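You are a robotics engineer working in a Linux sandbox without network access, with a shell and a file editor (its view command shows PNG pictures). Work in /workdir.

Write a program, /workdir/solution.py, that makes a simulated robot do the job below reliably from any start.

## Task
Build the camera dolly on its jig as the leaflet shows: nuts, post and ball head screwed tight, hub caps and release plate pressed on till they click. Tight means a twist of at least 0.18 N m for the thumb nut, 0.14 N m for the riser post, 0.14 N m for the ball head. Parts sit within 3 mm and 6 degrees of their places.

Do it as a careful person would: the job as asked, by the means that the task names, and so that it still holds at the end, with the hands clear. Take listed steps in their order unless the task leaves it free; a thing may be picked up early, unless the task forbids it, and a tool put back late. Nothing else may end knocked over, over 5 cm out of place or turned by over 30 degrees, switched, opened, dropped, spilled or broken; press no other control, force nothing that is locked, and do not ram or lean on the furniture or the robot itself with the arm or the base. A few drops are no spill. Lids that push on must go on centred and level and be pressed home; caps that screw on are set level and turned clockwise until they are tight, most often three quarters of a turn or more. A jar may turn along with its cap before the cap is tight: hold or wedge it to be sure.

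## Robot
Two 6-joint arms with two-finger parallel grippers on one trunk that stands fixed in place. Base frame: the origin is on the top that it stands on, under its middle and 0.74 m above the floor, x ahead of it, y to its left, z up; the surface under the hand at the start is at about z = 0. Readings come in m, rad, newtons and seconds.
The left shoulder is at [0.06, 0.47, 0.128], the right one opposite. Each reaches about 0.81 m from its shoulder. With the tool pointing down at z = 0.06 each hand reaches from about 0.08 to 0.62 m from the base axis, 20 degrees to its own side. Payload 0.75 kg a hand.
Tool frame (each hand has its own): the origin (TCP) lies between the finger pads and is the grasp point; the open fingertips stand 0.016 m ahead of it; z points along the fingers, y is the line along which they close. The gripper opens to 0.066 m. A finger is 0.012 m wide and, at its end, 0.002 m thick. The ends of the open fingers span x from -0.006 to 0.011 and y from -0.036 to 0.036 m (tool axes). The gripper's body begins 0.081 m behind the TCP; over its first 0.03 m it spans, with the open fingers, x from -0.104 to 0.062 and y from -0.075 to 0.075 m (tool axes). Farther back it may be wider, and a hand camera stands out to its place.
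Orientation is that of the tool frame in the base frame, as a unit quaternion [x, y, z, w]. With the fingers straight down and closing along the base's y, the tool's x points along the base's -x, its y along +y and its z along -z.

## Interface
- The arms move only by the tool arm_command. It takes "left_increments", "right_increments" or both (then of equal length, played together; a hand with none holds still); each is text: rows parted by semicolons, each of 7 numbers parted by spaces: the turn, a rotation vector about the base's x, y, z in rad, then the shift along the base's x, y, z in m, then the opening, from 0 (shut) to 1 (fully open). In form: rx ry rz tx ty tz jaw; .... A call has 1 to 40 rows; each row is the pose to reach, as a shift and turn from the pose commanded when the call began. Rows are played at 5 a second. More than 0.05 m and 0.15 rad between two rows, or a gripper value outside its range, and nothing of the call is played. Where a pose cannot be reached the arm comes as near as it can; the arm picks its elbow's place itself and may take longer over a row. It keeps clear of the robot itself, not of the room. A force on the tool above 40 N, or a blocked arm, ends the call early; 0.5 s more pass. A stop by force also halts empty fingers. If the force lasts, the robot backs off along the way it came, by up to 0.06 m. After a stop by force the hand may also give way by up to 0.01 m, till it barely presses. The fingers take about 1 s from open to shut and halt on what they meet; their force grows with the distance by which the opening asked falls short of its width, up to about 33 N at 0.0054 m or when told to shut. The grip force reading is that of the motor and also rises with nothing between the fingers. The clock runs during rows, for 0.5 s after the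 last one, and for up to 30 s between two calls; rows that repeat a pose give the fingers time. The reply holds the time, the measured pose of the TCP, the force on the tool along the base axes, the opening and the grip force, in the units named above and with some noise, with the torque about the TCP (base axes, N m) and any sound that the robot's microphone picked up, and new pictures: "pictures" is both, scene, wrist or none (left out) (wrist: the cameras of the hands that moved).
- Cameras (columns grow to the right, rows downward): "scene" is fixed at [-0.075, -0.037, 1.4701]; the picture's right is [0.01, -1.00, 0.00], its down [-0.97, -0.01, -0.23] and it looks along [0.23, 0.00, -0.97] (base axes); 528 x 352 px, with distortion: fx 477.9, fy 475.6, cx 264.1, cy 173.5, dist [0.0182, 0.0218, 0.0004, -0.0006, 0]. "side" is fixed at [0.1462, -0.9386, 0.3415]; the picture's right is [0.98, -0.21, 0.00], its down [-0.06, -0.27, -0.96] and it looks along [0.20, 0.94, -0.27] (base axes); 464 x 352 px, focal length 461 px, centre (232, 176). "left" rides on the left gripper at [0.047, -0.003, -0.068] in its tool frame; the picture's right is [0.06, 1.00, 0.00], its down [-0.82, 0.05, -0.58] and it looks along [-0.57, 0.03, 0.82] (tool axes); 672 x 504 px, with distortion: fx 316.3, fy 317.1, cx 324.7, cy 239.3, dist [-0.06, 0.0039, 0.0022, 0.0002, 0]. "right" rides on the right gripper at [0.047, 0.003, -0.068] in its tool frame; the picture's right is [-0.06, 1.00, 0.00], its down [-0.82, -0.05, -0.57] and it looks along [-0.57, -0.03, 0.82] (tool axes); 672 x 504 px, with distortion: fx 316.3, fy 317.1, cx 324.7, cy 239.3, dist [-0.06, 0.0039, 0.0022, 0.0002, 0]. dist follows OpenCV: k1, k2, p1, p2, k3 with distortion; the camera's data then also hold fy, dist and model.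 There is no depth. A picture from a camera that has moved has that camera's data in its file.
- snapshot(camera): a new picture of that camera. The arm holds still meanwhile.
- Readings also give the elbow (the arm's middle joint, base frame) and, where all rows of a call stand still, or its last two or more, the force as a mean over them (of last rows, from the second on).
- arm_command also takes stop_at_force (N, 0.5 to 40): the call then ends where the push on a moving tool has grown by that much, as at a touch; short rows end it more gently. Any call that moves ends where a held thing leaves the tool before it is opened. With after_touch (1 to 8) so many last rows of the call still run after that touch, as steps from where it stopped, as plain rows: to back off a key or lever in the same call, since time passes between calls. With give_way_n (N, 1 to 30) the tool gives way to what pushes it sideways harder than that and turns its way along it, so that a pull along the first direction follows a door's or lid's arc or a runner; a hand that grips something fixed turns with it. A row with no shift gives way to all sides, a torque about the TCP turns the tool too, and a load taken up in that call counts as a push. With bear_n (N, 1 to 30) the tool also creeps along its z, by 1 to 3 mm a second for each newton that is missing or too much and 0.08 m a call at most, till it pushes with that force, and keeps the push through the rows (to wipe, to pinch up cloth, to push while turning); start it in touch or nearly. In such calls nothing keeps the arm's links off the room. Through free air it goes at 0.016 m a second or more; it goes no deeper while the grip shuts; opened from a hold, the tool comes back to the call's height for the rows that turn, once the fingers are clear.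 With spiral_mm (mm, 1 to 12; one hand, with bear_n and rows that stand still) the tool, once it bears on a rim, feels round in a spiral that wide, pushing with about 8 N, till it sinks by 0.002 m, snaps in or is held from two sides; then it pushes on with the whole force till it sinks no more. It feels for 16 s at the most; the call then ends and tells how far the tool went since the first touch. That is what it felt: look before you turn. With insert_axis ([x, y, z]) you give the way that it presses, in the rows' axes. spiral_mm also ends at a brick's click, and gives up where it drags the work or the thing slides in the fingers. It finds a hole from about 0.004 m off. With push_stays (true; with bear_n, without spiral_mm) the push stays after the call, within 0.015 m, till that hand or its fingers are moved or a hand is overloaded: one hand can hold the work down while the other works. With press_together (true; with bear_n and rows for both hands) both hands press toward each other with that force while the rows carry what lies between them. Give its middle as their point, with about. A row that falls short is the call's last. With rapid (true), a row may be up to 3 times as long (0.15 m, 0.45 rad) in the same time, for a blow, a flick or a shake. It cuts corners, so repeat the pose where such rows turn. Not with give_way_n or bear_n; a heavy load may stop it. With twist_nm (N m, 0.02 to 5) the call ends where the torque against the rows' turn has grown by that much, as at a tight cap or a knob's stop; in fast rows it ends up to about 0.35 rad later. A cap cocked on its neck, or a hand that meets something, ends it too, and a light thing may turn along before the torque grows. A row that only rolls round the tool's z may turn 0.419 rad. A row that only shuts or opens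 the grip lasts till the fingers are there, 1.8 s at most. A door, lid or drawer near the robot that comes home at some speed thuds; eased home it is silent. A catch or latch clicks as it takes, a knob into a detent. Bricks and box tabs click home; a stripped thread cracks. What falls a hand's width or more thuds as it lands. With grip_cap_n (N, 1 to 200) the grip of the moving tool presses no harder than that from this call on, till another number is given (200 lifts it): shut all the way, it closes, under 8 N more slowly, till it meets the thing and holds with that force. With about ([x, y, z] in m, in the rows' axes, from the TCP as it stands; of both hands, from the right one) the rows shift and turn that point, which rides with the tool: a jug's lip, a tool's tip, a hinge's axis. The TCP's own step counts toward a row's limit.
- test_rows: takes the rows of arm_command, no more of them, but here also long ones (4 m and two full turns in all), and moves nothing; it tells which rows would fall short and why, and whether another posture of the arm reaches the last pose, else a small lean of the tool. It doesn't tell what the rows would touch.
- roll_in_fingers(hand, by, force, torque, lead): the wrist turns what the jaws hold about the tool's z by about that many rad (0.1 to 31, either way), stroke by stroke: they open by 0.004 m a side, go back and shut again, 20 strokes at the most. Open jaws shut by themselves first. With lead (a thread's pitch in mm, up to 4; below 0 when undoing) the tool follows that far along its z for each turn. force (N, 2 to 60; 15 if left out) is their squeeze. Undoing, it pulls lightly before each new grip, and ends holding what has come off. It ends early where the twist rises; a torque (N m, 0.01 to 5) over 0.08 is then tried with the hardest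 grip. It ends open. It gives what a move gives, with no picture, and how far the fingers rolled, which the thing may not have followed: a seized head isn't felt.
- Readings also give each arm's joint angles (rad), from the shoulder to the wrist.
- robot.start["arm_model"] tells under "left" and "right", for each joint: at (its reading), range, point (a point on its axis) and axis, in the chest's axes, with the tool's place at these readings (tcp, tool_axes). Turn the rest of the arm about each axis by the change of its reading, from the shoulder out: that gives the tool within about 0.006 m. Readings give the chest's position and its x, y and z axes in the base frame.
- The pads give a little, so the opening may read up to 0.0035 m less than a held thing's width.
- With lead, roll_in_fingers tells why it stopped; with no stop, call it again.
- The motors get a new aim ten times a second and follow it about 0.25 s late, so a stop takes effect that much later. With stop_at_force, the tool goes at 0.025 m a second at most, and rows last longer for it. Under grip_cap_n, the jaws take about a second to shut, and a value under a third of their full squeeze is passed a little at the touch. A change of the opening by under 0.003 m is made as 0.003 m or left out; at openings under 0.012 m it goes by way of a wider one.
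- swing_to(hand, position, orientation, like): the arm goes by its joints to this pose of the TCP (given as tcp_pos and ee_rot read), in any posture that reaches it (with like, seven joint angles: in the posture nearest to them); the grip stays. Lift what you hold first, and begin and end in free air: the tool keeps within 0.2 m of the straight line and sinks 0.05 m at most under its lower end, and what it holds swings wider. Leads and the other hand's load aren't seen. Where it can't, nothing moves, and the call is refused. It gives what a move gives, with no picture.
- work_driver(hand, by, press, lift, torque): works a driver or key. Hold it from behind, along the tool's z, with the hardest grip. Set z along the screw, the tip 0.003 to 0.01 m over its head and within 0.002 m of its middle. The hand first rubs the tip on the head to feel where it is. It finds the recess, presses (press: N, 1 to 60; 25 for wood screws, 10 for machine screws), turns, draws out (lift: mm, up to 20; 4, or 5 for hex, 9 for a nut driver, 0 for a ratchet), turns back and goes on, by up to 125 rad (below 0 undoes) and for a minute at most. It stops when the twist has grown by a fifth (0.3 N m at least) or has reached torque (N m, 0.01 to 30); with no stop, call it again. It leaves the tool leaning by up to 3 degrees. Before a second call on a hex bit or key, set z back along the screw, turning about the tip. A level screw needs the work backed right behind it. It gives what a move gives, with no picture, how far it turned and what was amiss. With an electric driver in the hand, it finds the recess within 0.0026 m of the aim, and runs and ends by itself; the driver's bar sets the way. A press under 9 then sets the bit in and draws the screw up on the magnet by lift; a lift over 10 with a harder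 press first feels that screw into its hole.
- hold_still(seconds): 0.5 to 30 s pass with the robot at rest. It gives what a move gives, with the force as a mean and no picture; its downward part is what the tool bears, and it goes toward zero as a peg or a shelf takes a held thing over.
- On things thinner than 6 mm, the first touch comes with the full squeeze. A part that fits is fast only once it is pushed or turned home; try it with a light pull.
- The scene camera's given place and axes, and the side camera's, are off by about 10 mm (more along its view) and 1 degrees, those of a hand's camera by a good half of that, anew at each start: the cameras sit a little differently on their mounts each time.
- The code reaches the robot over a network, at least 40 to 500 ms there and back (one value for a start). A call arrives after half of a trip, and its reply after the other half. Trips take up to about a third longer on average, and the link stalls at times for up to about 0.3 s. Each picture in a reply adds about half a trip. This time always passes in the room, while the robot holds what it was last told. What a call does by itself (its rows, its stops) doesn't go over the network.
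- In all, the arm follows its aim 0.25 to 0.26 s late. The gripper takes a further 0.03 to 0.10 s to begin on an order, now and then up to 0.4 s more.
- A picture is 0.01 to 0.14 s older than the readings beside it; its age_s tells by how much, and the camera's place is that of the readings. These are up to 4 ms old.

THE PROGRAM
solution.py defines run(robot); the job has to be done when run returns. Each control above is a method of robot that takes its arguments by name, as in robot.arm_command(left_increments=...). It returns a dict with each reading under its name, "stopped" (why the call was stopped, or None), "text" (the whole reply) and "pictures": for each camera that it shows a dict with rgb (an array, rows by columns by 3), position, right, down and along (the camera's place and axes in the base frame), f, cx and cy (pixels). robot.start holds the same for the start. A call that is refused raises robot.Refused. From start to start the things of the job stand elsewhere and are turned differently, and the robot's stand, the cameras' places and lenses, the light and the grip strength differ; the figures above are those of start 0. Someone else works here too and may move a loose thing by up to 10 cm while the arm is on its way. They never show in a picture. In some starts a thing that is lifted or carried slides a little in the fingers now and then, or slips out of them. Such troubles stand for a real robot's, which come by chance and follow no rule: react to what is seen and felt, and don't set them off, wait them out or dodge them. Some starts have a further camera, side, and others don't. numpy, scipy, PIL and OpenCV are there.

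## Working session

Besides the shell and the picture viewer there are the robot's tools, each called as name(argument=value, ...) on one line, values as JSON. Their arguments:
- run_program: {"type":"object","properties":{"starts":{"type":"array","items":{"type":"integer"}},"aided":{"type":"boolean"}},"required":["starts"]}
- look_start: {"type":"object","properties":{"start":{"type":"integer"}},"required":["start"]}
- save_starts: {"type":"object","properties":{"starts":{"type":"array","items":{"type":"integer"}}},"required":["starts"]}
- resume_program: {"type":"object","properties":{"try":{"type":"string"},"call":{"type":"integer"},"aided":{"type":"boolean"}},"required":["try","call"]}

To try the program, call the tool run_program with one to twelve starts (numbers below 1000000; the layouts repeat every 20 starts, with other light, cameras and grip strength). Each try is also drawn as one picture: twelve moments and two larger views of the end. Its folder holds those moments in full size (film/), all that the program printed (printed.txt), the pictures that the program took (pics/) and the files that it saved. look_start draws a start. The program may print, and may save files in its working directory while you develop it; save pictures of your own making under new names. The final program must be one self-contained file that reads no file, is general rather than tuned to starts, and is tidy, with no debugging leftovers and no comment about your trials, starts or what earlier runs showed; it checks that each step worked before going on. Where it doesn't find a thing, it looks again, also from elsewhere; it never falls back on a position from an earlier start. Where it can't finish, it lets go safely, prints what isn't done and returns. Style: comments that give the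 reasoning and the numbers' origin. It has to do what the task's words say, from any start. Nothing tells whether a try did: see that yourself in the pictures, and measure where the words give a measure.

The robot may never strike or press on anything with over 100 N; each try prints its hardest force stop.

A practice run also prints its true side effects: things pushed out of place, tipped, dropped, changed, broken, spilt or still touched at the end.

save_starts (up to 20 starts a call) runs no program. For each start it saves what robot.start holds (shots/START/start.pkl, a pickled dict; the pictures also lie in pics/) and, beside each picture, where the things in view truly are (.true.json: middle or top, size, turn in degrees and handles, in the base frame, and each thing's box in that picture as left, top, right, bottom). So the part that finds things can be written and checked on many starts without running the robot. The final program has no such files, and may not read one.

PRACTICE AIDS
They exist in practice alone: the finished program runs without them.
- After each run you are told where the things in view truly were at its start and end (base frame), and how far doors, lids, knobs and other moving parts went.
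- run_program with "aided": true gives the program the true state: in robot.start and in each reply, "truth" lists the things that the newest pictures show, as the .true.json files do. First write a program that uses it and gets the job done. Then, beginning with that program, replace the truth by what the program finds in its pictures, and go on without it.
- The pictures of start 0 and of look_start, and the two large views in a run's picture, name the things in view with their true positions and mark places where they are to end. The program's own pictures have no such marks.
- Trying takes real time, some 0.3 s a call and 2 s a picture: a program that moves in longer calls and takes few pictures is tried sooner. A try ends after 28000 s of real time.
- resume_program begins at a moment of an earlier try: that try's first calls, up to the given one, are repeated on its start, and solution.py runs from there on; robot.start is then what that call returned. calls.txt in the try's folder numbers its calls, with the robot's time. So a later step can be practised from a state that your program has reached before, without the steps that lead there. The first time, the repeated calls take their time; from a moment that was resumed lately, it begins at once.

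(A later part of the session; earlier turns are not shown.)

```bash
cd /workdir; ls; wc -l src/*; cat src/i_build.py
```

```text
dev
pics
runs
shots
solution.py
src
src_015
src_016
start0
v
    86 src/a_head.py
   186 src/b_view.py
   155 src/c_shape.py
   137 src/d_fit.py
   355 src/e_arm.py
   119 src/f_kind.py
   399 src/g_scene.py
   213 src/h_plan.py
   542 src/i_build.py
  2192 total


# ---------------------------------------------------------------------------------------------
# Taking parts up and setting them down
# ---------------------------------------------------------------------------------------------

# N. The firm grip slips on a round part before it can overtighten it, and the light one lets a
# wheel swivel into line with its pin.
FULL_GRIP, FIRM_GRIP, LIGHT_GRIP = 200, 20, 12


class Handler(Planner):
    def forget(self, part):
        self.parts.remove(part)
        self.last_seen[part.kind] = part.middle
        if part.seat:
            part.seat.occupy(None)

    def lose(self, part):
        self.forget(part)
        raise Trouble(f'the {part.kind.name} is not where it was')

    def holds(self, arm):
        """The pads give by up to 3.5 mm."""
        return -4.5 * MM < arm.width - arm.grasp.width < 2 * MM

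    def look_in_hand(self, view):
        """A part between the pads may shift along them and pitch, but hardly otherwise. Returns
        if it was made out."""
        arm, part, R = view.arm, view.arm.held, view.tool[:3, :3]
        part.T = view.tool @ arm.grip
        L = np.block([[R, -skew(part.T[:3, 3] - carry(view.tool, PAD)) @ R], [0 * R, R]])
        L = L * np.r_[np.array([2, 0.5, 2]) * MM, np.array([1, 3, 1.5]) * DEG]
        found = self.holds(arm) and self.track(part, [view], L @ L.T, 6 * L @ L.T)
        arm.grip = inv(view.tool) @ part.T
        trace('   grip', gap(arm.grip @ arm.grasp.T, np.eye(4)) * 1e3)
        return found

    def look_at_seat(self, seat, views):
        """Places a seat by what bears it, from the deck up. Each mounted part is fitted anew
        from its own seat, level and home, so that errors don't pile up from look to look."""
        bearer = seat.bearer
        if bearer is self.deck:
            return self.track_deck(views)
        below = bearer.seat
        self.look_at_seat(below, views)
        found = self.sight(bearer, below.T @ below.turn(bearer.T), views,
                           spread(1, 0.05, 0.05, 1.5))
        if found.score > FOUND:
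            self.move(bearer, shifted(found.T, -below.T[:3, 2] * below.offset(found.T)[1]))

    def look_on_seat(self, seat, views):
        """Finds how the part on a seat sits. One view tells depth poorly, so the part is taken
        to be on the seat's axis unless it fits clearly better off it. Returns if it was found."""
        part, R = seat.part, seat.T[:3, :3]
        self.look_at_seat(seat, views)
        L = np.kron(np.eye(2), R) * np.r_[np.array([0.5, 0.5, 2]) * MM, np.array([1, 1, 3]) * DEG]
        best = max((self.sight(part, seat.out(out) @ seat.turn(part.T), views, L @ L.T)
                    for out in (0, np.clip(seat.offset(part.T)[1], 3 * MM, seat.entry))),
                   key=lambda f: f.score)
        if best.score < 0.62:
            cov = spread(1.5, 1.5, 1.5, 3)
            free = self.sight(part, part.T, views, cov, 4 * cov)
            best = free if free.score > best.score + 0.1 else best
        if best.score > FOUND:
            part.T = best.T
        trace('on seat', part.kind.name, '%.2f' % best.score, np.array(seat.offset(part.T)) * [1e3, 1e3, 1 / DEG])
        return best.score > FOUND

    def grab(self, part, way):
        """Looks at a part from close by and, unless it lies otherwise than the way was planned
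        for, closes the fingers on it."""
        arm, grasp, seat = way.arm, way.grasp, part.seat
        self.park(self.other(arm))
        arm.jaw = min(grasp.width + 2 * way.slack, OPEN)
        self.travel(arm, self.backed(arm, way.tool), picture=True)
        view = self.picture(arm)
        if not (self.look_on_seat(seat, [view]) if seat else self.track_lying(part, view)):
            self.lose(part)
        if seat and not seat.bears(part):
            seat.occupy(None)
        tool = arm.leaned(part.T @ way.turn @ grasp.T, 4 * DEG)
        change = gap(tool, way.tool)
        if norm(change[:3]) > 8 * MM or norm(change[3:]) > 10 * DEG:
            return False
        self.failures[arm, grasp] += 1
        arm.slide((self.backed(arm, tool, 18 * MM), 10 * MM), (tool, 5 * MM))
        arm.settle(tool, 1.6 * MM, (1.2 if part.kind in (CAPS, PLATES) else 1.8) * MM)
        arm.set_jaw(0, grip_cap_n=FULL_GRIP)
        trace('  grabbed w %.1f of %.1f' % (arm.width * 1e3, grasp.width * 1e3), gap(arm.tool(), tool) * 1e3, arm.force)
        # The fingers centre the part between them; otherwise it stays where it was seen.
        off = (tool[:3, 3] - arm.tool()[:3, 3]) @ tool[:3, :3] * [1, 0, 1]
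        arm.held, arm.grasp, arm.grip = part, grasp, shifted(inv(tool) @ part.T @ way.turn, off)
        if not self.holds(arm):
            self.let_go(arm)
            self.lose(part)
        self.failures[arm, grasp] -= 1
        return True

    def lift(self, arm):
        """Lifts a part straight up or, if something hangs over it, first out from under that."""
        part, things, tool = arm.held, self.obstacles(arm, arm.held), arm.tool()
        movers = [(part.shape, part.T), *fingers(tool, arm.width)]

        def ease(shift):
            stages = [shift * k / 4 for k in (1, 2, 3, 4)]
            stages += [shift + EZ * up for up in np.arange(6, 60, 6) * MM]
            return np.mean([min(3 * MM, 3 * room) for room in (
                self.room([(shape, shifted(T, by)) for shape, T in movers], things, 2 * MM)
                for by in stages)]) - norm(shift[:2]) / 300

        shifts = [EZ * 28 * MM]
        if ease(shifts[0]) < 2.8 * MM:
            shifts += [spin @ np.array([aside, 0, up]) * MM for spin in SPINS[::2]
                       for aside, up in ((12, 20), (25, 12), (45, 10))]
        arm.slide((arm.leaned(shifted(tool, max(shifts, key=ease))), 7 * MM))

    def back_off(self, arm):
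        """Draws the empty fingers back and returns a view of where they were."""
        arm.slide((self.backed(arm, arm.tool(), 12 * MM, 0), 6 * MM),
                  (self.backed(arm, arm.tool()), 12 * MM), picture=True)
        return self.picture(arm)

    def let_go(self, arm):
        slack, _ = self.elbow_room(arm, arm.grasp, arm.tool(),
                                   self.obstacles(arm, arm.held, other_arm=False))
        arm.held, width = None, max(arm.width, arm.grasp.width)
        arm.set_jaw(width + 2 * max(slack, 3 * MM), grip_cap_n=FULL_GRIP)
        return self.back_off(arm)

    def set_down(self, arm, place):
        part, grasp = arm.held, arm.grasp
        way = self.way_at(arm, grasp, part, place, setting_down=True)
        if way is None:
            raise Trouble(f'the {part.kind.name} cannot be set down there')
        self.travel(arm, arm.leaned(shifted(way.tool, EZ * HOVER)), picture=True)
        view = self.picture(arm)
        self.look_in_hand(view)
        around = place[:3, 3] * [1, 1, 0] + EZ * MAT_Z + np.concatenate(
            [rod((d, 0)) for d in (20, 40, 60)])
        around = around[(ground(around, -3 * MM) > 0)
                        & in_sight(view, around, [(part.shape, part.T)])]
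        x, y = view.project(around).astype(int).T
        if (~greenish(cv2.medianBlur(view.rgb, 15))[y, x]).sum() > 8:
            self.taken.append(place[:3, 3] * [1, 1, 0])
            raise Trouble('something lies where a part was to be set down')
        place = place @ way.turn
        tipped = place if grasp.tip is None else rested(part.shape, place @ grasp.tip)
        tool = arm.leaned(tipped @ inv(arm.grip), 4 * DEG)
        arm.slide((arm.leaned(shifted(tool, EZ * 10 * MM)), 10 * MM),
                  (shifted(tool, -EZ * 1.5 * MM), 3 * MM))
        trace('  down', gap(arm.tool(), tool) * 1e3, arm.force)
        view = self.let_go(arm)
        part.T = place
        if not self.track_lying(part, view):
            self.lose(part)

    def fetch(self, seat, arms):
        """Gets a part for a seat into a hand that can put it on, and returns that arm. A part
        that is on the seat already is held where it is."""
        kind, part = seat.kind, None
        for _ in range(8):
            known = sum(p.kind is kind for p in self.parts)
            if known < COUNTS[kind] and (kind in self.last_seen or not self.loose(kind)):
                self.search(kind, self.last_seen.pop(kind, None))
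            seat.occupy(seat.part or next(filter(seat.bears, self.loose(kind)), None))
            if seat.part:
                part, way, place = seat.part, self.way_in_place(seat, arms), None
            else:
                part, way, place = self.plan(seat, [part] if part else self.loose(kind), arms)
            if self.grab(part, way):
                if not part.seat:
                    self.lift(way.arm)
                if place is None:
                    return way.arm
                self.set_down(way.arm, place)
        raise Trouble(f'no {kind.name} could be got ready')

    def empty_hand(self, arm):
        """Lets go of a part where it is borne already, and otherwise sets it down on the mat: in
        one of the ways that it rests or, failing these, as it is held."""
        part = arm.held
        arm.set_jaw(0, grip_cap_n=FULL_GRIP)
        if arm.width < 3 * MM:
            arm.held = None
            self.forget(part)
        elif part.seat or abs(rested(part.shape, part.T)[2, 3] - part.T[2, 3]) < 4 * MM:
            self.let_go(arm)
        else:
            for rests in (part.kind.rests, [part.T[2, :3]]):
                ways = [(self.way_at(arm, arm.grasp, part, T, setting_down=True), T)
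                        for T in self.places(part, rests)]
                if any(way for way, _ in ways):
                    _, place = min((pair for pair in ways if pair[0]), key=lambda p: p[0].cost)
                    return self.set_down(arm, place)
            raise Trouble(f'there is nowhere to set the {part.kind.name} down')


# ---------------------------------------------------------------------------------------------
# Putting parts on
# ---------------------------------------------------------------------------------------------

ROLL_END = 2.95         # the wrist rolls 3.05 rad each way
QUICK_ROLL = 0.41       # the most that a row may roll
HARDEST_PUSH = 38       # N, just short of the robot's own stop


class Builder(Handler):
    @property
    def clicked(self):
        return any(arm.clicked for arm in self.arms)

    def tool_for(self, arm, seat, turn, out, lean):
        """The tool's pose that has the part in hand so far out from its seat."""
        tool = seat.out(out) @ turn @ inv(arm.grip)
        return arm.leaned(tool, lean, carry(inv(tool), seat.out(out)[:3, 3]))

    def stir(self, arm, seat, tool, radius):
        """Circles and twists the part about where the tool's pose given would have it."""
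        R, lead, legs = seat.T[:3, :3], carry(tool, arm.grip[:3, 3]), []
        for k in range(1, 17):
            a, size = k * np.pi / 4, min(k / 3, 1, (16 - k) / 4)
            twist = rot(R[:, 2] * 3 * DEG * size * np.sin(1.5 * a))
            round_about = R @ [np.cos(a), np.sin(a), 0] * radius * size
            legs.append((pose(twist, lead - twist @ lead + round_about) @ tool, 12 * MM))
        arm.slide(*legs)

    def slide_on(self, arm, seat, turn):
        """Slides the part in hand on, a few millimetres at a time so that it bears only lightly
        if it catches, and stirs it where it does. Returns if it went as far as it should."""
        part, axis, aside, caught = arm.held, seat.T[:3, 2], np.zeros(3), 0

        def tool_at(out):
            return shifted(self.tool_for(arm, seat, turn, out, 4.5 * DEG), aside)

        out = seat.offset(part.T)[1]
        while out > seat.stop + 1.5 * MM and not self.clicked:
            goal = out - 6.5 * MM if part.seat and not caught else min(out, seat.entry) - 4.5 * MM
            goal = max(goal, seat.stop - 3 * MM)
            if caught > 2:
                return False
            if caught:
                self.stir(arm, seat, tool_at(goal), (0.2 + 1.2 * caught) * MM)
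            else:
                near = seat.entry + 4 * MM
                lead_in = [(tool_at(near), 5 * MM)] if out > near else []
                arm.slide(*lead_in, (tool_at(goal), 3 * MM))
            out = seat.offset(part.T)[1]
            trace('  pushed' if not caught else '  stirred', 'to %.1f' % (goal * 1e3), carry(inv(seat.T), (part.T @ inv(turn))[:3, 3]) * 1e3, '%.1f' % (seat.offset(part.T)[2] / DEG), arm.force)
            caught = caught + 1 if out > goal + 2.5 * MM else 0
            if out < seat.entry - 2 * MM:
                # Once it is on, the part itself tells where the axis is, if only up to its play.
                seat.occupy(part)
                aside = 0.6 * ((part.T @ inv(turn))[:3, 3] - seat.out(out)[:3, 3])
        seat.occupy(part)
        return True

    def insert(self, arm, seat):
        """Lines the part in hand up with its seat, as both are seen, and slides it on."""
        part = arm.held
        grip = LIGHT_GRIP if part.kind is WHEELS else FULL_GRIP
        if part.seat and (seat.spun or self.slide_on(arm, seat, seat.turn(part.T))):
            return
        way = self.way_on(arm, arm.grasp, part, seat)
        if way is None:
            raise Trouble(f'the {part.kind.name} cannot be brought to its place')
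        for _ in range(3):
            off, out, _ = seat.offset(part.T)
            if off < 6 * MM and out < seat.entry + 5 * MM:
                away = seat.T[:3, 2] * (seat.entry + 8 * MM - out)
                arm.slide((arm.leaned(shifted(arm.tool(), away), 2 * DEG), 5 * MM),
                          grip_cap_n=FULL_GRIP)
            seat.occupy(None)
            seat.spun = 0
            self.travel(arm, self.tool_for(arm, seat, way.turn, seat.entry + 14 * MM, 12 * DEG),
                        picture=True)
            view = self.picture(arm)
            if not self.look_in_hand(view):
                raise Trouble(f'the {part.kind.name} in the fingers cannot be made out')
            self.look_at_seat(seat, [view])
            if grip != FULL_GRIP:
                arm.expect(arm.play([arm.aim], grip_cap_n=grip))
            if self.slide_on(arm, seat, way.turn):
                return
        raise Trouble(f'the {part.kind.name} does not go on')

    # -- screwing -----------------------------------------------------------------------------

    def regrip(self, arm, seat, force):
        """Opens the fingers, rolls them back as far as the part's shape lets, and shuts them
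        about the stud's axis again. Returns the friction that the wrist read meanwhile."""
        part, arm.held = arm.held, None
        square, axis = not part.kind.round, seat.T[:3, 2]
        out = max(seat.stop - part.kind.lead * seat.spun / 2 / np.pi, 0)
        part.T = seat.out(out) @ seat.turn(part.T)
        back = arm.roll(arm.q) + ROLL_END
        back = back // (np.pi / 2) * np.pi / 2 if square else back
        R = rot(axis * back) @ turn_onto(arm.tool()[:3, 2], -axis) @ arm.tool()[:3, :3]
        # The fingers hold it a little nearer to its foot while it is still high on the thread,
        # which leaves them room for error both ways.
        tool = pose(R, seat.out(out / 2 + arm.grasp.T[2, 3])[:3, 3])
        tool, tolerance = arm.leaned(tool, 4.5 * DEG), 1.8 * MM + out / 3
        wide = OPEN if square else arm.grasp.width + 12 * MM
        arm.set_jaw(wide)
        if square:      # its corners would catch the fingers
            arm.slide((self.backed(arm, arm.tool(), 18 * MM), 9 * MM))
        arm.expect(arm.roll_to(arm.roll(arm.q) - back, QUICK_ROLL))
        friction, miss = -arm.twist, gap(tool, arm.tool())
        if square or norm(miss[3:]) > 1.5 * DEG:
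            arm.slide((tool, 6 * MM))
        for _ in range(3):
            arm.settle(tool, 1.8 * MM, tolerance)
            trace('   regrip friction %.2f' % friction, gap(arm.tool(), tool) * 1e3, arm.force, 'bend %.2f' % (arm.q[2] - arm.crook))
            arm.set_jaw(0, grip_cap_n=force)
            trace('   w %.1f' % (arm.width * 1e3), gap(arm.tool(), tool)[:3] * 1e3, arm.force, '%.2f' % arm.twist)
            # The square clamp's two widths differ by 3.3 mm.
            if (abs(arm.width - arm.grasp.width) < (6.5 if square else 4.5) * MM
                    and abs(gap(tool, arm.tool())[:3] @ axis) < tolerance + 1 * MM):
                arm.held, arm.grip = part, inv(arm.tool()) @ part.T
                return friction
            arm.set_jaw(wide)
        self.back_off(arm)
        raise Trouble(f'the {part.kind.name} cannot be gripped on its stud')

    def tighten(self, arm, seat, step, friction):
        """Turns on by steps to nearly half as much again as the torque asked, which allows for
        the reading's noise (0.03 N m), or until the fingers slip. Returns if the part is tight."""
        start, twists = arm.roll(arm.q), [0]
        arm.expect(arm.play([arm.aim], grip_cap_n=FULL_GRIP))
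        for _ in range(int(min(14, (ROLL_END - start) / step))):
            arm.expect(arm.roll_to(arm.roll(arm.aim) + step, step))
            twists.append(arm.twist - friction)
            trace('   tighten %.3f lag %.3f twist %.2f' % (arm.roll(arm.q), arm.roll(arm.aim - arm.q), arm.twist))
            if np.mean(twists[-2:]) > 1.45 * seat.kind.torque:
                return True
        seat.spun += arm.roll(arm.q) - start
        return np.mean(twists[-4:]) > 1.2 * seat.kind.torque

    def screw(self, arm, seat):
        """Turns the part down in strokes until it is snug, and tightens it. Returns if that took
        about as many turns as the thread has."""
        kind, frictions = seat.kind, []
        whole = 2 * np.pi * seat.stop / kind.lead
        # A stop on torque acts a quarter of a second late, so the last tenth is turned slowly:
        # the more so for post and head, whose torque rises by 6 N m a rad against a nut's 0.45.
        slow, step = (0.14, 0.07) if kind is NUTS else (0.05, 0.018)
        # Strokes that the part evidently didn't follow (it is seen to 1.5 mm) don't count.
        sunk = seat.stop - seat.offset(arm.held.T)[1] + 1.5 * MM
        seat.spun = np.clip(2 * np.pi * sunk / kind.lead, 0, seat.spun)
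        most = max(seat.spun, whole) + 3 * np.pi
        arm.expect(arm.play([arm.aim], grip_cap_n=FIRM_GRIP))
        for _ in range(16):
            if seat.spun > most:
                break
            if arm.roll(arm.q) > ROLL_END - 0.4:
                frictions.append(self.regrip(arm, seat, FIRM_GRIP))
            start, free = arm.roll(arm.q), 0.91 * whole - seat.spun
            end, rate = (min(start + free, ROLL_END), QUICK_ROLL) if free > 0.4 else (ROLL_END, slow)
            # The push makes up for the shoulder's friction, so that the hand follows the thread.
            stop = arm.roll_to(end, rate, -10 * seat.T[:3, 2], twist_nm=0.1 + 0.04 * (free > 0.4))
            seat.spun += arm.roll(arm.q) - start
            trace('  stroke %.2f to %.2f twist %.2f spun %.1f' % (start, arm.roll(arm.q), arm.twist, seat.spun), bool(stop), arm.force, 'w %.1f' % (arm.width * 1e3), 'out %.1f' % (seat.offset(arm.held.T)[1] * 1e3))
            if stop and 'torque' in stop:
                if arm.roll(arm.q) > ROLL_END - 13 * step:
                    frictions.append(self.regrip(arm, seat, FULL_GRIP))
                friction = np.clip(np.median(frictions or [0]), 0.04, 0.1)
                if self.tighten(arm, seat, step, friction):
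                    return seat.spun > 0.85 * whole
                stop = arm.play([arm.aim], grip_cap_n=FIRM_GRIP)
            arm.expect(stop)
        raise Trouble(f'the {kind.name} does not get tight')

    # -- pressing -----------------------------------------------------------------------------

    def play_together(self, aims):
        """Takes each arm to its aim, in one call. Returns if that was stopped."""
        first, *others = aims
        rows = {name: text for arm, aim in aims.items()
                for name, text in arm.rows([(arm.aim + aim) / 2, aim, aim]).items()}
        first.call('arm_command', **rows, pictures='none')
        for arm in others:
            arm.take(first.reply)
        return any([arm.arrive(aim) for arm, aim in aims.items()])

    def press(self, directions):
        """Has each arm push its way, harder and harder, until there is a click. The last push
        runs into the robot's own stop, which lets a little more force through for a moment."""
        starts = {arm: arm.tool() for arm in directions}
        forces = dict.fromkeys(directions, 12.0)
        for left in range(9, 0, -1):
            if self.clicked or any(norm(gap(arm.tool(), T)[:3]) > 10 * MM
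                                   for arm, T in starts.items()):
                break
            stop = self.play_together({arm: arm.aim_to_push(way * forces[arm])
                                       for arm, way in directions.items()})
            for arm in directions:
                trace('   press', arm.name, '%.0f' % forces[arm], gap(arm.tool(), starts[arm]) * 1e3, arm.force, self.clicked, 'w %.1f' % (arm.width * 1e3))
                forces[arm] += 12 if left == 2 else min(7, HARDEST_PUSH - norm(arm.force))
            if stop:
                break
        self.play_together({arm: arm.aim_for(arm.q, 0) for arm in directions})

    def press_cap(self, arm, seat):
        """The push that a cap takes would slide the mat, so the other hand pushes back, with a
        fingertip each side of the far wheel's hub."""
        brace, outward, axle = self.other(arm), seat.T[:3, 2], seat.bearer.seat.bearer
        face = 2 * axle.middle - seat.T[:3, 3]
        R = axes(unit(outward - 1.2 * EZ), np.cross(outward, EZ))
        R = R if R[2, 0] > 0 else R @ rot(EZ * np.pi)
        tool = pose(R, face - R @ np.array([9, 0, 16]) * MM)
        brace.jaw = 26 * MM
        self.travel(brace, shifted(tool, -outward * 25 * MM))
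        try:
            brace.slide((shifted(tool, outward * 2 * MM), 5 * MM))
            trace('  braced', gap(brace.tool(), tool) * 1e3, brace.force)
            self.press({arm: -outward, brace: outward})
        finally:
            brace.slide((shifted(tool, -outward * 25 * MM), 8 * MM))

    def press_plate(self, arm, part):
        """Gripping fingers would land on the clamp's stops, so the plate is pressed from above,
        with a fingertip each side of its screw."""
        top, tip = carry(part.T, EZ * 9 * MM), np.array([3, 0, 16]) * MM

        def effort(tool):
            q = arm.solve(tool, 0.2)
            return np.inf if q is None else np.abs(q - arm.q).max()

        tool = min((arm.leaned(pose(R, top - R @ tip), 4 * DEG, tip) for R in SPINS @ DOWN),
                   key=effort)
        arm.jaw = 18 * MM
        arm.slide((arm.leaned(shifted(tool, EZ * 14 * MM)), 6 * MM),
                  (shifted(tool, -EZ * 3 * MM), 4 * MM))
        trace('  on plate', gap(arm.tool(), tool) * 1e3, arm.force, self.clicked)
        self.press({arm: -EZ})
        self.back_off(arm)

    # -- the job ------------------------------------------------------------------------------

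    def inspect(self, seat, view, good):
        """Checks how a part sits. Two more views are taken before it is given up."""
        part = seat.part
        if self.look_on_seat(seat, [view]) and good(part):
            return
        if not self.look_on_seat(seat, [view, *self.look_round(part.middle, 0.15)]):
            self.lose(part)
        if not good(part):
            seat.occupy(part if seat.bears(part) else None)
            raise Trouble(f'the {part.kind.name} is not home')

    def put_on(self, seat, arms):
        """Marks the part as mounted if it has clicked, has come tight at the end of its thread,
        or is seen to be home."""
        kind, arm = seat.kind, self.fetch(seat, arms)
        part = arm.held
        self.insert(arm, seat)
        if kind.torque:
            part.mounted = self.screw(arm, seat)
        elif kind is CAPS and not self.clicked:
            self.press_cap(arm, seat)
        view = self.let_go(arm)
        if kind is PLATES and not self.clicked:
            self.inspect(seat, view, seat.rests)
            self.press_plate(arm, part)
        if kind in (CAPS, PLATES) and not self.clicked:
            raise Trouble(f'the {kind.name} did not click')
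        if not (part.mounted or self.clicked):
            self.inspect(seat, view, seat.is_home)
        part.mounted = True

    def mount(self, seat, arms):
        """Puts a part on a seat and makes it fast, starting anew after trouble. Returns it."""
        kind, attempts = seat.kind, 7
        for arm in self.arms:
            arm.clicked = False
        while True:
            holder = next((arm for arm in self.arms if arm.held), None)
            if holder and (self.clicked or seat.bears(holder.held)):
                seat.occupy(holder.held)
            part = seat.part
            if part and not holder and (part.mounted or self.clicked and kind in (CAPS, PLATES)):
                part.T = seat.T @ seat.turn(part.T) if kind is HEADS else seat.T
                part.mounted = True
                return part
            if attempts < -2 * bool(holder):
                raise Trouble(f'the {kind.name} could not be put on')
            try:
                if holder:
                    self.empty_hand(holder)
                else:
                    self.put_on(seat, arms)
            except Trouble as trouble:
                print(f'{kind.name}: {trouble}')
                trace('TROUBLE', trouble)
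                attempts -= 1

    def build(self):
        """The leaflet's steps. The far seats come first, as fewer parts can be got to them."""
        deck, ends, across = self.deck, (STUD_X, -STUD_X), rot(EZ * 90 * DEG)
        axles = [self.mount(Seat(AXLES, deck, pose(across, [x, 0, CHANNEL_Z]), 27.5), self.arms)
                 for x in ends]
        for x in ends:
            self.mount(Seat(NUTS, deck, pose(p=[x, 0, CHANNEL_Z + 16 * MM]), 11.5, 6.5), self.arms)
        wheels = []
        for axle, arm in itertools.product(axles, self.arms):
            outward = EX * arm.side
            T = pose(axes(outward, EY), (outward * 35 + EZ * 8) * MM)
            wheels.append((self.mount(Seat(WHEELS, axle, T, 32.3), [arm]), arm))
        for wheel, arm in wheels:
            self.mount(Seat(CAPS, wheel, pose(p=EZ * 22.3 * MM), 10, 3), [arm])
        post = self.mount(Seat(POSTS, deck, pose(p=EZ * DECK_Z), 8.5, 4.8), self.arms)
        head = self.mount(Seat(HEADS, post, pose(p=EZ * 36 * MM), 8, 4.8), self.arms)
        self.mount(Seat(PLATES, head, pose(p=EZ * 52.5 * MM), 4, 1.5), self.arms)

    def withdraw(self):
        """Leaves both hands open and clear of the work."""
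        for arm in self.arms:
            try:
                if arm.held and not arm.held.seat:      # no spot was found to set it down
                    self.park(arm)
                    drop = gap(rested(arm.held.shape, arm.held.T), arm.held.T)[:3]
                    with contextlib.suppress(Trouble):      # a touch ends the move early
                        arm.slide((shifted(arm.tool(), drop), 5 * MM), stop_at_force=15)
                if arm.held:
                    self.let_go(arm)
                arm.jaw = OPEN
                self.park(arm)
            except Trouble as trouble:
                print(trouble)


def run(robot):
    builder = Builder(robot)
    try:
        builder.survey()
        builder.build()
    except Trouble as trouble:
        missing = collections.Counter(COUNTS) - collections.Counter(
            part.kind for part in builder.parts if part.mounted)
        print(f'Stopped, as {trouble}. Not mounted:',
              ', '.join(f'{count} x {kind.name}' for kind, count in missing.items()))
    builder.withdraw()
```

```bash
cd /workdir; cat src/a_head.py src/e_arm.py
```

```text
"""Builds the camera dolly."""
import collections
import contextlib
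import itertools

import cv2
import numpy as np
from scipy.spatial import ConvexHull
from scipy.spatial.transform import Rotation

cv2.setNumThreads(1)
MM = 1e-3
DEG = np.pi / 180
EX, EY, EZ = np.eye(3)


# ---------------------------------------------------------------------------------------------
# Poses (4 x 4 matrices)
# ---------------------------------------------------------------------------------------------

def rot(v):
    """The rotation matrix of a rotation vector."""
    return cv2.Rodrigues(np.array(v, float))[0]


def rotvec(R):
    return Rotation.from_matrix(R).as_rotvec()


def pose(R=np.eye(3), p=(0, 0, 0)):
    T = np.eye(4)
    T[:3, :3], T[:3, 3] = R, p
    return T


def inv(T):
    return pose(T[:3, :3].T, -T[:3, :3].T @ T[:3, 3])


def carry(T, points):
    return np.asarray(points, float) @ T[:3, :3].T + T[:3, 3]


def shifted(T, by):
    return pose(T[:3, :3], T[:3, 3] + by)


def nudged(T, step):
    """T shifted by step[:3] and turned about its own origin by step[3:], in the outer axes."""
    return pose(rot(step[3:]) @ T[:3, :3], T[:3, 3] + step[:3])


def gap(A, B):
    """The step that nudges B onto A."""
    return np.concatenate([A[:3, 3] - B[:3, 3], rotvec(A[:3, :3] @ B[:3, :3].T)])


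def norm(v):
    return float(np.sqrt(np.dot(v, v)))


def unit(v):
    return np.asarray(v, float) / (norm(v) + 1e-12)


def angle(a, b):
    return float(np.arccos(np.clip(unit(a) @ unit(b), -1, 1)))


def skew(v):
    return np.array([[0, -v[2], v[1]], [v[2], 0, -v[0]], [-v[1], v[0], 0]])


def axes(z, y):
    """The rotation with that z axis whose y axis comes nearest to y."""
    z = unit(z)
    y = unit(y - z * (z @ y))
    return np.array([skew(y) @ z, y, z]).T


def turn_onto(a, b):
    """The least rotation that takes direction a to direction b."""
    return rot(unit(skew(a) @ b) * angle(a, b))


DOWN = axes(-EZ, EY)


# ---------------------------------------------------------------------------------------------
# An arm: kinematics, self-calibration and motion
# ---------------------------------------------------------------------------------------------

class Trouble(Exception):
    """A step didn't work out."""


OPEN = 66 * MM
PAD = np.array([0, 0, 12]) * MM
# The camera's nominal place on the tool, as given for the left hand; the right is its mirror.
CAMERA_AXES = np.array([[0.0595, -0.8167, -0.574], [0.9982, 0.0487, 0.0345], [0, -0.575, 0.818]])
CAMERA_AT = np.array([47, -3, -68.4]) * MM
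# Each motor stops short of its aim by its friction, and sags under its load (rad per N m).
# Measured on moves through free air; the shoulder's friction grows with its load.
FRICTION = np.array([2.8, 7, 8.5, 2, 4.5, 6]) * 1e-3
FRICTION_PER_LOAD = np.array([0, 1.7, 0, 0, 0, 0]) * 1e-3
SAG = np.array([0, 3.7, 2.2, 18, 18, 0]) * 1e-3
COMPLIANCE = np.array([6.3, 4.1, 3.1, 18, 18, 77]) * 1e-3     # how far a motor lags for each N m
# What calibration finds, with its spread beforehand: six joint offsets, six joints' give under
# load, the camera's shift and turn on the tool, and the base's shift and turn on the mat.
CALIBRATION_SPREAD = np.r_[[0.012] * 3, [0.04] * 3, 1e-4, 1e-3, 2e-3, 6e-3, 6e-3, 3e-3,
                           [5 * MM] * 3, [0.4 * DEG] * 3, 0.06, 0.06, 1 * MM, 2e-3, 2e-3, 0.05]
MODEL_ERROR = np.r_[[0.35 * MM] * 3, [0.08 * DEG] * 3]      # what the calibrated model leaves


class Arm:
    """Joint angles q are those that the motors read; tool(q) is where the tool truly is."""

    def __init__(self, robot, name):
        self.robot, self.name = robot, name
        self.side = 1 if name == 'left' else -1
        model, joints = robot.start['arm_model'][name], [0, 1, 3, 4, 5, 6]
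        points = np.array(model['point'])
        self.shoulder = points[1] + robot.start['chest position']
        self.upper, self.fore = norm(points[3] - points[1]), norm(points[5] - points[3])
        self.hand = norm(model['tcp'] - points[5])
        reach = points[3] - points[1]
        self.crook = np.arctan2(norm(reach[:2]), reach[2]) - model['at'][1]
        self.sense = np.array([-self.side, 1, 1, -self.side, 1, -self.side])
        self.limits = np.array(model['range'])[joints]
        mirror = np.diag([1, self.side, 1])
        u, _, vt = np.linalg.svd(mirror @ CAMERA_AXES @ np.diag([self.side, 1, 1]))
        self.nominal_camera = pose(u @ vt, mirror @ CAMERA_AT)
        self.gain = colour_gain(robot.start['pictures'][name]['rgb'])
        # Until the mat has been seen, take it to lie under the hands' starting height.
        self.first_guess = np.zeros(24)
        self.first_guess[18] = -robot.start[name + '_tcp_pos'][0]
        self.set_calibration(self.first_guess.copy())
        self.cov = np.diag(CALIBRATION_SPREAD ** 2)
        self.sightings = []
        self.jaw, self.clicked = OPEN, False
        self.held = self.grasp = self.grip = None     # a part, how it was taken, its pose in the tool
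        self.take(robot.start)
        self.aim = self.q.copy()

    # -- kinematics ---------------------------------------------------------------------------

    def chain(self, q):
        """The tool's pose in the base frame, and each joint's point and axis."""
        a = q * self.sense
        R0 = rot(EZ * a[0])
        elbow = self.shoulder + R0 @ rot(EY * (a[1] + self.crook))[:, 2] * self.upper
        R2 = R0 @ rot(EY * (a[1] + a[2]))
        wrist = elbow + R2[:, 2] * self.fore
        R3 = R2 @ rot(EZ * a[3])
        R5 = R3 @ rot(EY * a[4]) @ rot(EZ * a[5])
        points = np.array([self.shoulder, self.shoulder, elbow, wrist, wrist, wrist])
        hinges = np.array([EZ, R0[:, 1], R0[:, 1], R2[:, 2], R3[:, 1], R5[:, 2]])
        return pose(R5, wrist + R5[:, 2] * self.hand), points, hinges * self.sense[:, None]

    def unchain(self, T):
        """The joint angles (elbow up, wrist bent down) of a pose in the base frame, or None."""
        W = T[:3, 3] - T[:3, 2] * self.hand - self.shoulder
        c = (W @ W - self.upper ** 2 - self.fore ** 2) / (2 * self.upper * self.fore)
        if abs(c) > 1:
            return None
        bend = np.arccos(c)
        lean = (np.arctan2(norm(W[:2]), W[2])
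                - np.arctan2(self.fore * np.sin(bend), self.upper + self.fore * c))
        swing = np.arctan2(W[1], W[0])
        M = (rot(EZ * swing) @ rot(EY * (lean + bend))).T @ T[:3, :3]
        return self.sense * [swing, lean - self.crook, bend + self.crook,
                             np.arctan2(M[1, 2], M[0, 2]), np.arccos(np.clip(M[2, 2], -1, 1)),
                             np.arctan2(M[2, 1], -M[2, 0])]

    def load(self, q):
        """The joints' torques from the arm's own weight, taken as three lumps of 7 to 8 N."""
        T, points, hinges = self.chain(q)
        lumps = np.array([points[1:3].mean(0), points[2:4].mean(0), carry(T, [-0.01, 0, -0.11])])
        weights = np.array([7.8, 6.9, 7.8]) * (np.arange(6)[:, None] < [2, 4, 6])
        lever = weights @ lumps - weights.sum(1)[:, None] * points
        return hinges[:, 1] * lever[:, 0] - hinges[:, 0] * lever[:, 1]

    def set_calibration(self, x):
        self.calibration = x
        self.offsets, self.give = x[:6], x[6:12]
        self.camera = nudged(self.nominal_camera, x[12:18])
        self.base = self.foot = nudged(np.eye(4), x[18:])

    def tool(self, q=None):
        q = self.q if q is None else q
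        return self.base @ self.chain(q + self.offsets + self.give * self.load(q))[0]

    def solve(self, T, margin=0.04):
        """The readings at which the tool truly has that pose, or None if out of range."""
        q = self.unchain(inv(self.base) @ T)
        if q is None:
            return None
        q = q - self.offsets
        q = q - self.give * self.load(q)
        ok = np.all((q > self.limits[:, 0] + margin) & (q < self.limits[:, 1] - margin))
        # A straight elbow or wrist would leave the motors' way in doubt.
        return q if ok and q[2] > self.crook + 0.1 and q[4] > 0.25 else None

    def roll(self, q):
        """The wrist's angle about the tool's z: clockwise, seen from behind the fingers."""
        return q[5] * self.sense[5]

    def overreach(self, T):
        """The level shift that the wrist would need for the elbow to keep a bend of 0.5 rad.
        Straighter than that, half a millimetre in the aim moves the hand by several in height."""
        W = T[:3, 3] - T[:3, 2] * self.hand - carry(self.base, self.shoulder)
        span = np.sqrt(max(((self.upper + self.fore) * np.cos(0.25)) ** 2 - W[2] ** 2, 0))
        return unit(W * [1, 1, 0]) * min(span - norm(W[:2]), 0)

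    def drawn_in(self, T):
        return shifted(T, self.overreach(T))

    def leaned(self, T, most=12 * DEG, pivot=PAD):
        """T leaned about a point of the tool as far as the arm's reach calls for, or may be."""
        pivot = carry(T, pivot)
        lever = T[:3, 3] - T[:3, 2] * self.hand - pivot
        turn = np.cross(lever, self.overreach(T)) / (lever @ lever)
        R = rot(unit(turn) * min(norm(turn), most))
        return pose(R, pivot - R @ pivot) @ T

    def body(self, q, width):
        """The shapes and poses of fingers, hand and forearm."""
        T, points, _ = self.chain(q + self.offsets + self.give * self.load(q))
        forearm = pose(turn_onto(EZ, points[3] - points[2]), points[2])
        return [*fingers(self.base @ T, width), (HAND, self.base @ T),
                (FOREARM, self.base @ forearm)]

    # -- calibration --------------------------------------------------------------------------

    def camera_model(self, q):
        """The camera's pose at these readings and its slope by the calibration values."""
        load = self.load(q)
        T, points, hinges = self.chain(q + self.offsets + self.give * load)
        T, points, hinges = self.foot @ T, carry(self.foot, points), hinges @ self.foot[:3, :3].T
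        C = T @ self.camera
        J = np.zeros((6, 24))
        J[:, :6] = np.r_[np.cross(hinges, C[:3, 3] - points).T, hinges.T]
        J[:, 6:12] = J[:, :6] * load
        J[:3, 12:15] = J[3:, 15:18] = T[:3, :3]
        J[:, 18:] = np.eye(6)
        J[:3, 21:] = -skew(C[:3, 3] - self.foot[:3, 3])
        return C, J

    def calibrate(self):
        for _ in range(3 if len(self.sightings) < 8 else 1):
            H = np.diag(CALIBRATION_SPREAD ** -2)
            b = H @ (self.first_guess - self.calibration)
            for q, seen, weight in self.sightings:
                C, J = self.camera_model(q)
                H, b = H + J.T @ weight @ J, b + J.T @ weight @ gap(seen, C)
            self.cov = np.linalg.inv(H)
            self.set_calibration(self.calibration + self.cov @ b)

    def locate(self, view, free):
        """Finds where in the mat's frame a view was taken. One taken with the arm free of
        contact also adds to the calibration. If the view shows that the mat has been pushed
        along the bench, this returns how the bench has moved in the mat's frame."""
        expected, J = self.camera_model(view.q)
        cov = J @ self.cov @ J.T + np.diag((MODEL_ERROR * (1.5 if free else 6)) ** 2)
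        lines, slid = view.grid_points(), None
        info = view.place(lines, expected, cov)
        if info is None and free and len(self.sightings) > 5:
            slip = np.eye(6)[:, [0, 1, 5]]
            slip[:3, 2] = np.cross(EZ, expected[:3, 3])
            slip = slip * [4 * MM, 5 * MM, 1 * DEG]
            if view.place(lines, expected, cov + slip @ slip.T) is not None:
                R = rot(EZ * gap(view.T, expected)[5])
                slid = pose(R, (view.T[:3, 3] - R @ expected[:3, 3]) * [1, 1, 0])
        elif info is not None and free:
            if np.linalg.eigvalsh(info * np.outer(MODEL_ERROR, MODEL_ERROR))[0] > 0.1:
                weight = np.linalg.inv(np.linalg.inv(info) + np.diag(MODEL_ERROR ** 2))
                self.sightings.append((view.q, view.T, weight))
                self.calibrate()
        trace('   view', self.name, lines and len(lines[0]), view.on_grid, gap(view.T, expected) * 1e3, 'SLID' * (slid is not None))
        view.tool = view.T @ inv(self.camera)
        # What the calibration leaves unexplained holds for the moves near this view too.
        self.base = shifted(self.base, gap(view.tool, self.tool(view.q))[:3])
        return slid

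    def move_base(self, by):
        self.sightings = [(q, by @ seen, weight) for q, seen, weight in self.sightings]
        for x in (self.first_guess, self.calibration):
            x[18:] = gap(by @ nudged(np.eye(4), x[18:]), np.eye(4))
        self.set_calibration(self.calibration)

    # -- readings and motion ------------------------------------------------------------------

    def take(self, reply):
        """Notes a reply's readings. The angles come in steps of 1.5 mrad and the TCP to 0.1 mm,
        so the TCP sharpens them."""
        get = lambda what: reply[f'{self.name}_{what}']
        q = np.delete(get('joint angles'), 2)
        T, points, hinges = self.chain(q)
        J = np.cross(hinges, T[:3, 3] - points).T
        self.q = q + J.T @ np.linalg.solve(J @ J.T + 0.015 * np.eye(3), get('tcp_pos') - T[:3, 3])
        self.width, self.force = get('gripper_width'), np.array(get('contact_force'))
        self.reply, self.fresh = reply, (reply.get('pictures') or {}).get(self.name)
        self.twist = -T[:3, 2] @ get('moment')      # what the wrist spends on turning clockwise
        self.clicked |= any(line.startswith('heard') and ('snap' in line or 'click' in line)
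                            for line in reply.get('text', '').splitlines())
        if self.held:
            self.held.T = self.tool() @ self.grip

    def call(self, control, **arguments):
        try:
            self.take(getattr(self.robot, control)(**arguments))
        except self.robot.Refused as refusal:
            raise Trouble(f'the {self.name} arm refused a move: {refusal}') from None

    def view(self):
        """The picture that came with the last reply, or else a new one."""
        if self.fresh is None:
            self.play([self.aim], picture=True)
        view, self.fresh = View(self.fresh, self.gain), None
        view.arm, view.q, view.width = self, self.q, self.width
        return view

    def aim_for(self, q, heading):
        """The motors' aim that brings them to q while they turn the ways given (-1 to 1)."""
        load = self.load(q)
        friction = FRICTION + FRICTION_PER_LOAD * np.abs(load)
        return q - SAG * load + heading * friction

    def aim_to_push(self, force):
        """The motors' aim at which the pads, if held up where they are, push with that force.
        The arm is far stiffer some ways than others, so this isn't simply ahead of them."""
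        T, points, hinges = self.chain(self.q)
        torques = np.cross(hinges, carry(T, PAD) - points) @ (force @ self.base[:3, :3])
        return self.aim_for(self.q, 0) + COMPLIANCE * torques

    def rows(self, aims):
        """The argument of arm_command that leads the motors through these aims."""
        steps = [gap(self.chain(aim)[0], self.chain(self.aim)[0]) for aim in aims]
        return {self.name + '_increments': ';'.join(
            ' '.join('%.6f' % v for v in (*step[3:], *step[:3], self.jaw / OPEN))
            for step in steps)}

    def arrive(self, aim):
        """Notes the end of a call that led to that aim. Returns why it stopped short, if so."""
        self.aim = aim
        note(self)
        stop = self.reply['stopped'] or ('out of reach' in self.reply['text'] and 'no reach')
        if stop:
            trace('   stop', stop)
            self.resync()
        return stop

    def play(self, aims, picture=False, **options):
        """Sends the motors through these aims, a row each. Returns why they stopped, if so."""
        for first in range(0, len(aims), 40):
            batch = aims[first:first + 40]
            self.call('arm_command', **self.rows(batch), **options,
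                      pictures='wrist' if picture and first + 40 >= len(aims) else 'none')
            stop = self.arrive(batch[-1])
            if stop:
                return stop
        return None

    def expect(self, stop):
        if stop:
            raise Trouble(f'the {self.name} arm was stopped: {stop}')

    def swing(self, aim):
        """Sets the motors' aim outright, which rows (being increments) cannot."""
        T = self.chain(aim)[0]
        self.call('swing_to', hand=self.name, position=T[:3, 3].tolist(),
                  orientation=Rotation.from_matrix(T[:3, :3]).as_quat().tolist(),
                  like=np.insert(aim, 2, 0).tolist())
        self.aim = aim

    def resync(self):
        self.swing(self.aim_for(self.q, 0))

    def aims_along(self, path):
        """Aims for a path of readings, with each motor led by its friction. A motor makes up
        about half of its lag in a row, so it turns back later than the path does."""
        aims, heading, at = [], np.zeros(6), self.q
        for q in path:
            step = (q - at) / 2
            heading, at = np.clip(heading + step / 0.4e-3, -1, 1), at + step
            aims.append(self.aim_for(q, heading))
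        return aims

    def follow(self, path, picture=False, **options):
        """A picture is older than its readings, so the arm first comes to rest for it."""
        aims, rows, last = self.aims_along(path), [], self.aim
        for aim in aims:
            step = gap(self.chain(aim)[0], self.chain(last)[0])
            n = int(max(norm(step[:3]) / 0.046, norm(step[3:]) / 0.14)) + 1
            rows += [last + (aim - last) * k / n for k in range(1, n + 1)]
            last = aim
        return self.play(rows + [last] * 2 * picture, picture, **options)

    def slide(self, *legs, **options):
        """Goes straight from pose to pose. A leg is a pose and the most that a row may shift."""
        path, start = [], self.tool()
        for end, step in legs:
            way = gap(end, start)
            n = int(max(norm(way[:3]) / step, norm(way[3:]) / (6 * step))) + 1
            path += [self.solve(nudged(start, way * k / n)) for k in range(1, n + 1)]
            start = end
        if any(q is None for q in path) or np.abs(np.diff([self.q, *path], axis=0)).max() > 0.6:
            raise Trouble('a straight move is out of reach')
        self.expect(self.follow(path, **options))

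    def set_jaw(self, width, **options):
        """Works the fingers. The aim is put where the arm is, lest it creep on meanwhile."""
        self.jaw = min(width, OPEN)
        self.expect(self.play([self.aim_for(self.q, 0)] * 4, **options))

    def roll_to(self, angle, rate, push=None, **options):
        """Rolls the wrist alone, by at most rate a row, pushing with a force if one is given.
        The push has a row of its own, as only a row that does nothing else may roll quickly."""
        start = self.aim if push is None else self.aim_to_push(push)
        by = angle - self.roll(start)
        n = int(abs(by) / rate - 1e-6) + 1
        return self.play([start + np.eye(6)[5] * self.sense[5] * by * k / n
                          for k in range(push is None, n + 1)], **options)

    def joint_path(self, start, end):
        n = int(np.max(np.abs(end - start) / [0.07, 0.07, 0.09, 0.13, 0.13, 0.13])) + 1
        return [start + (end - start) * k / n for k in range(1, n + 1)]

    def settle(self, T, across, along):
        """Each move ends a little off, at random. This corrects the pads' place if it is off by
        more than given across the fingers or along them. It spares the elbow, which sticks."""
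        share = np.array([1, 1, 0.3, 1, 1, 0])
        for _ in range(4):
            miss = carry(T, PAD) - carry(self.tool(), PAD)
            trace('   settle', -miss * 1e3)
            if norm(miss @ T[:3, :2]) < across and abs(miss @ T[:3, 2]) < along:
                return
            tool, points, hinges = self.chain(self.q)
            J = np.cross(hinges, carry(tool, PAD) - points).T * share
            step = share * (J.T @ np.linalg.solve(J @ J.T + 1e-3 * np.eye(3), miss))
            self.expect(self.follow([self.q + step] * 2))
```

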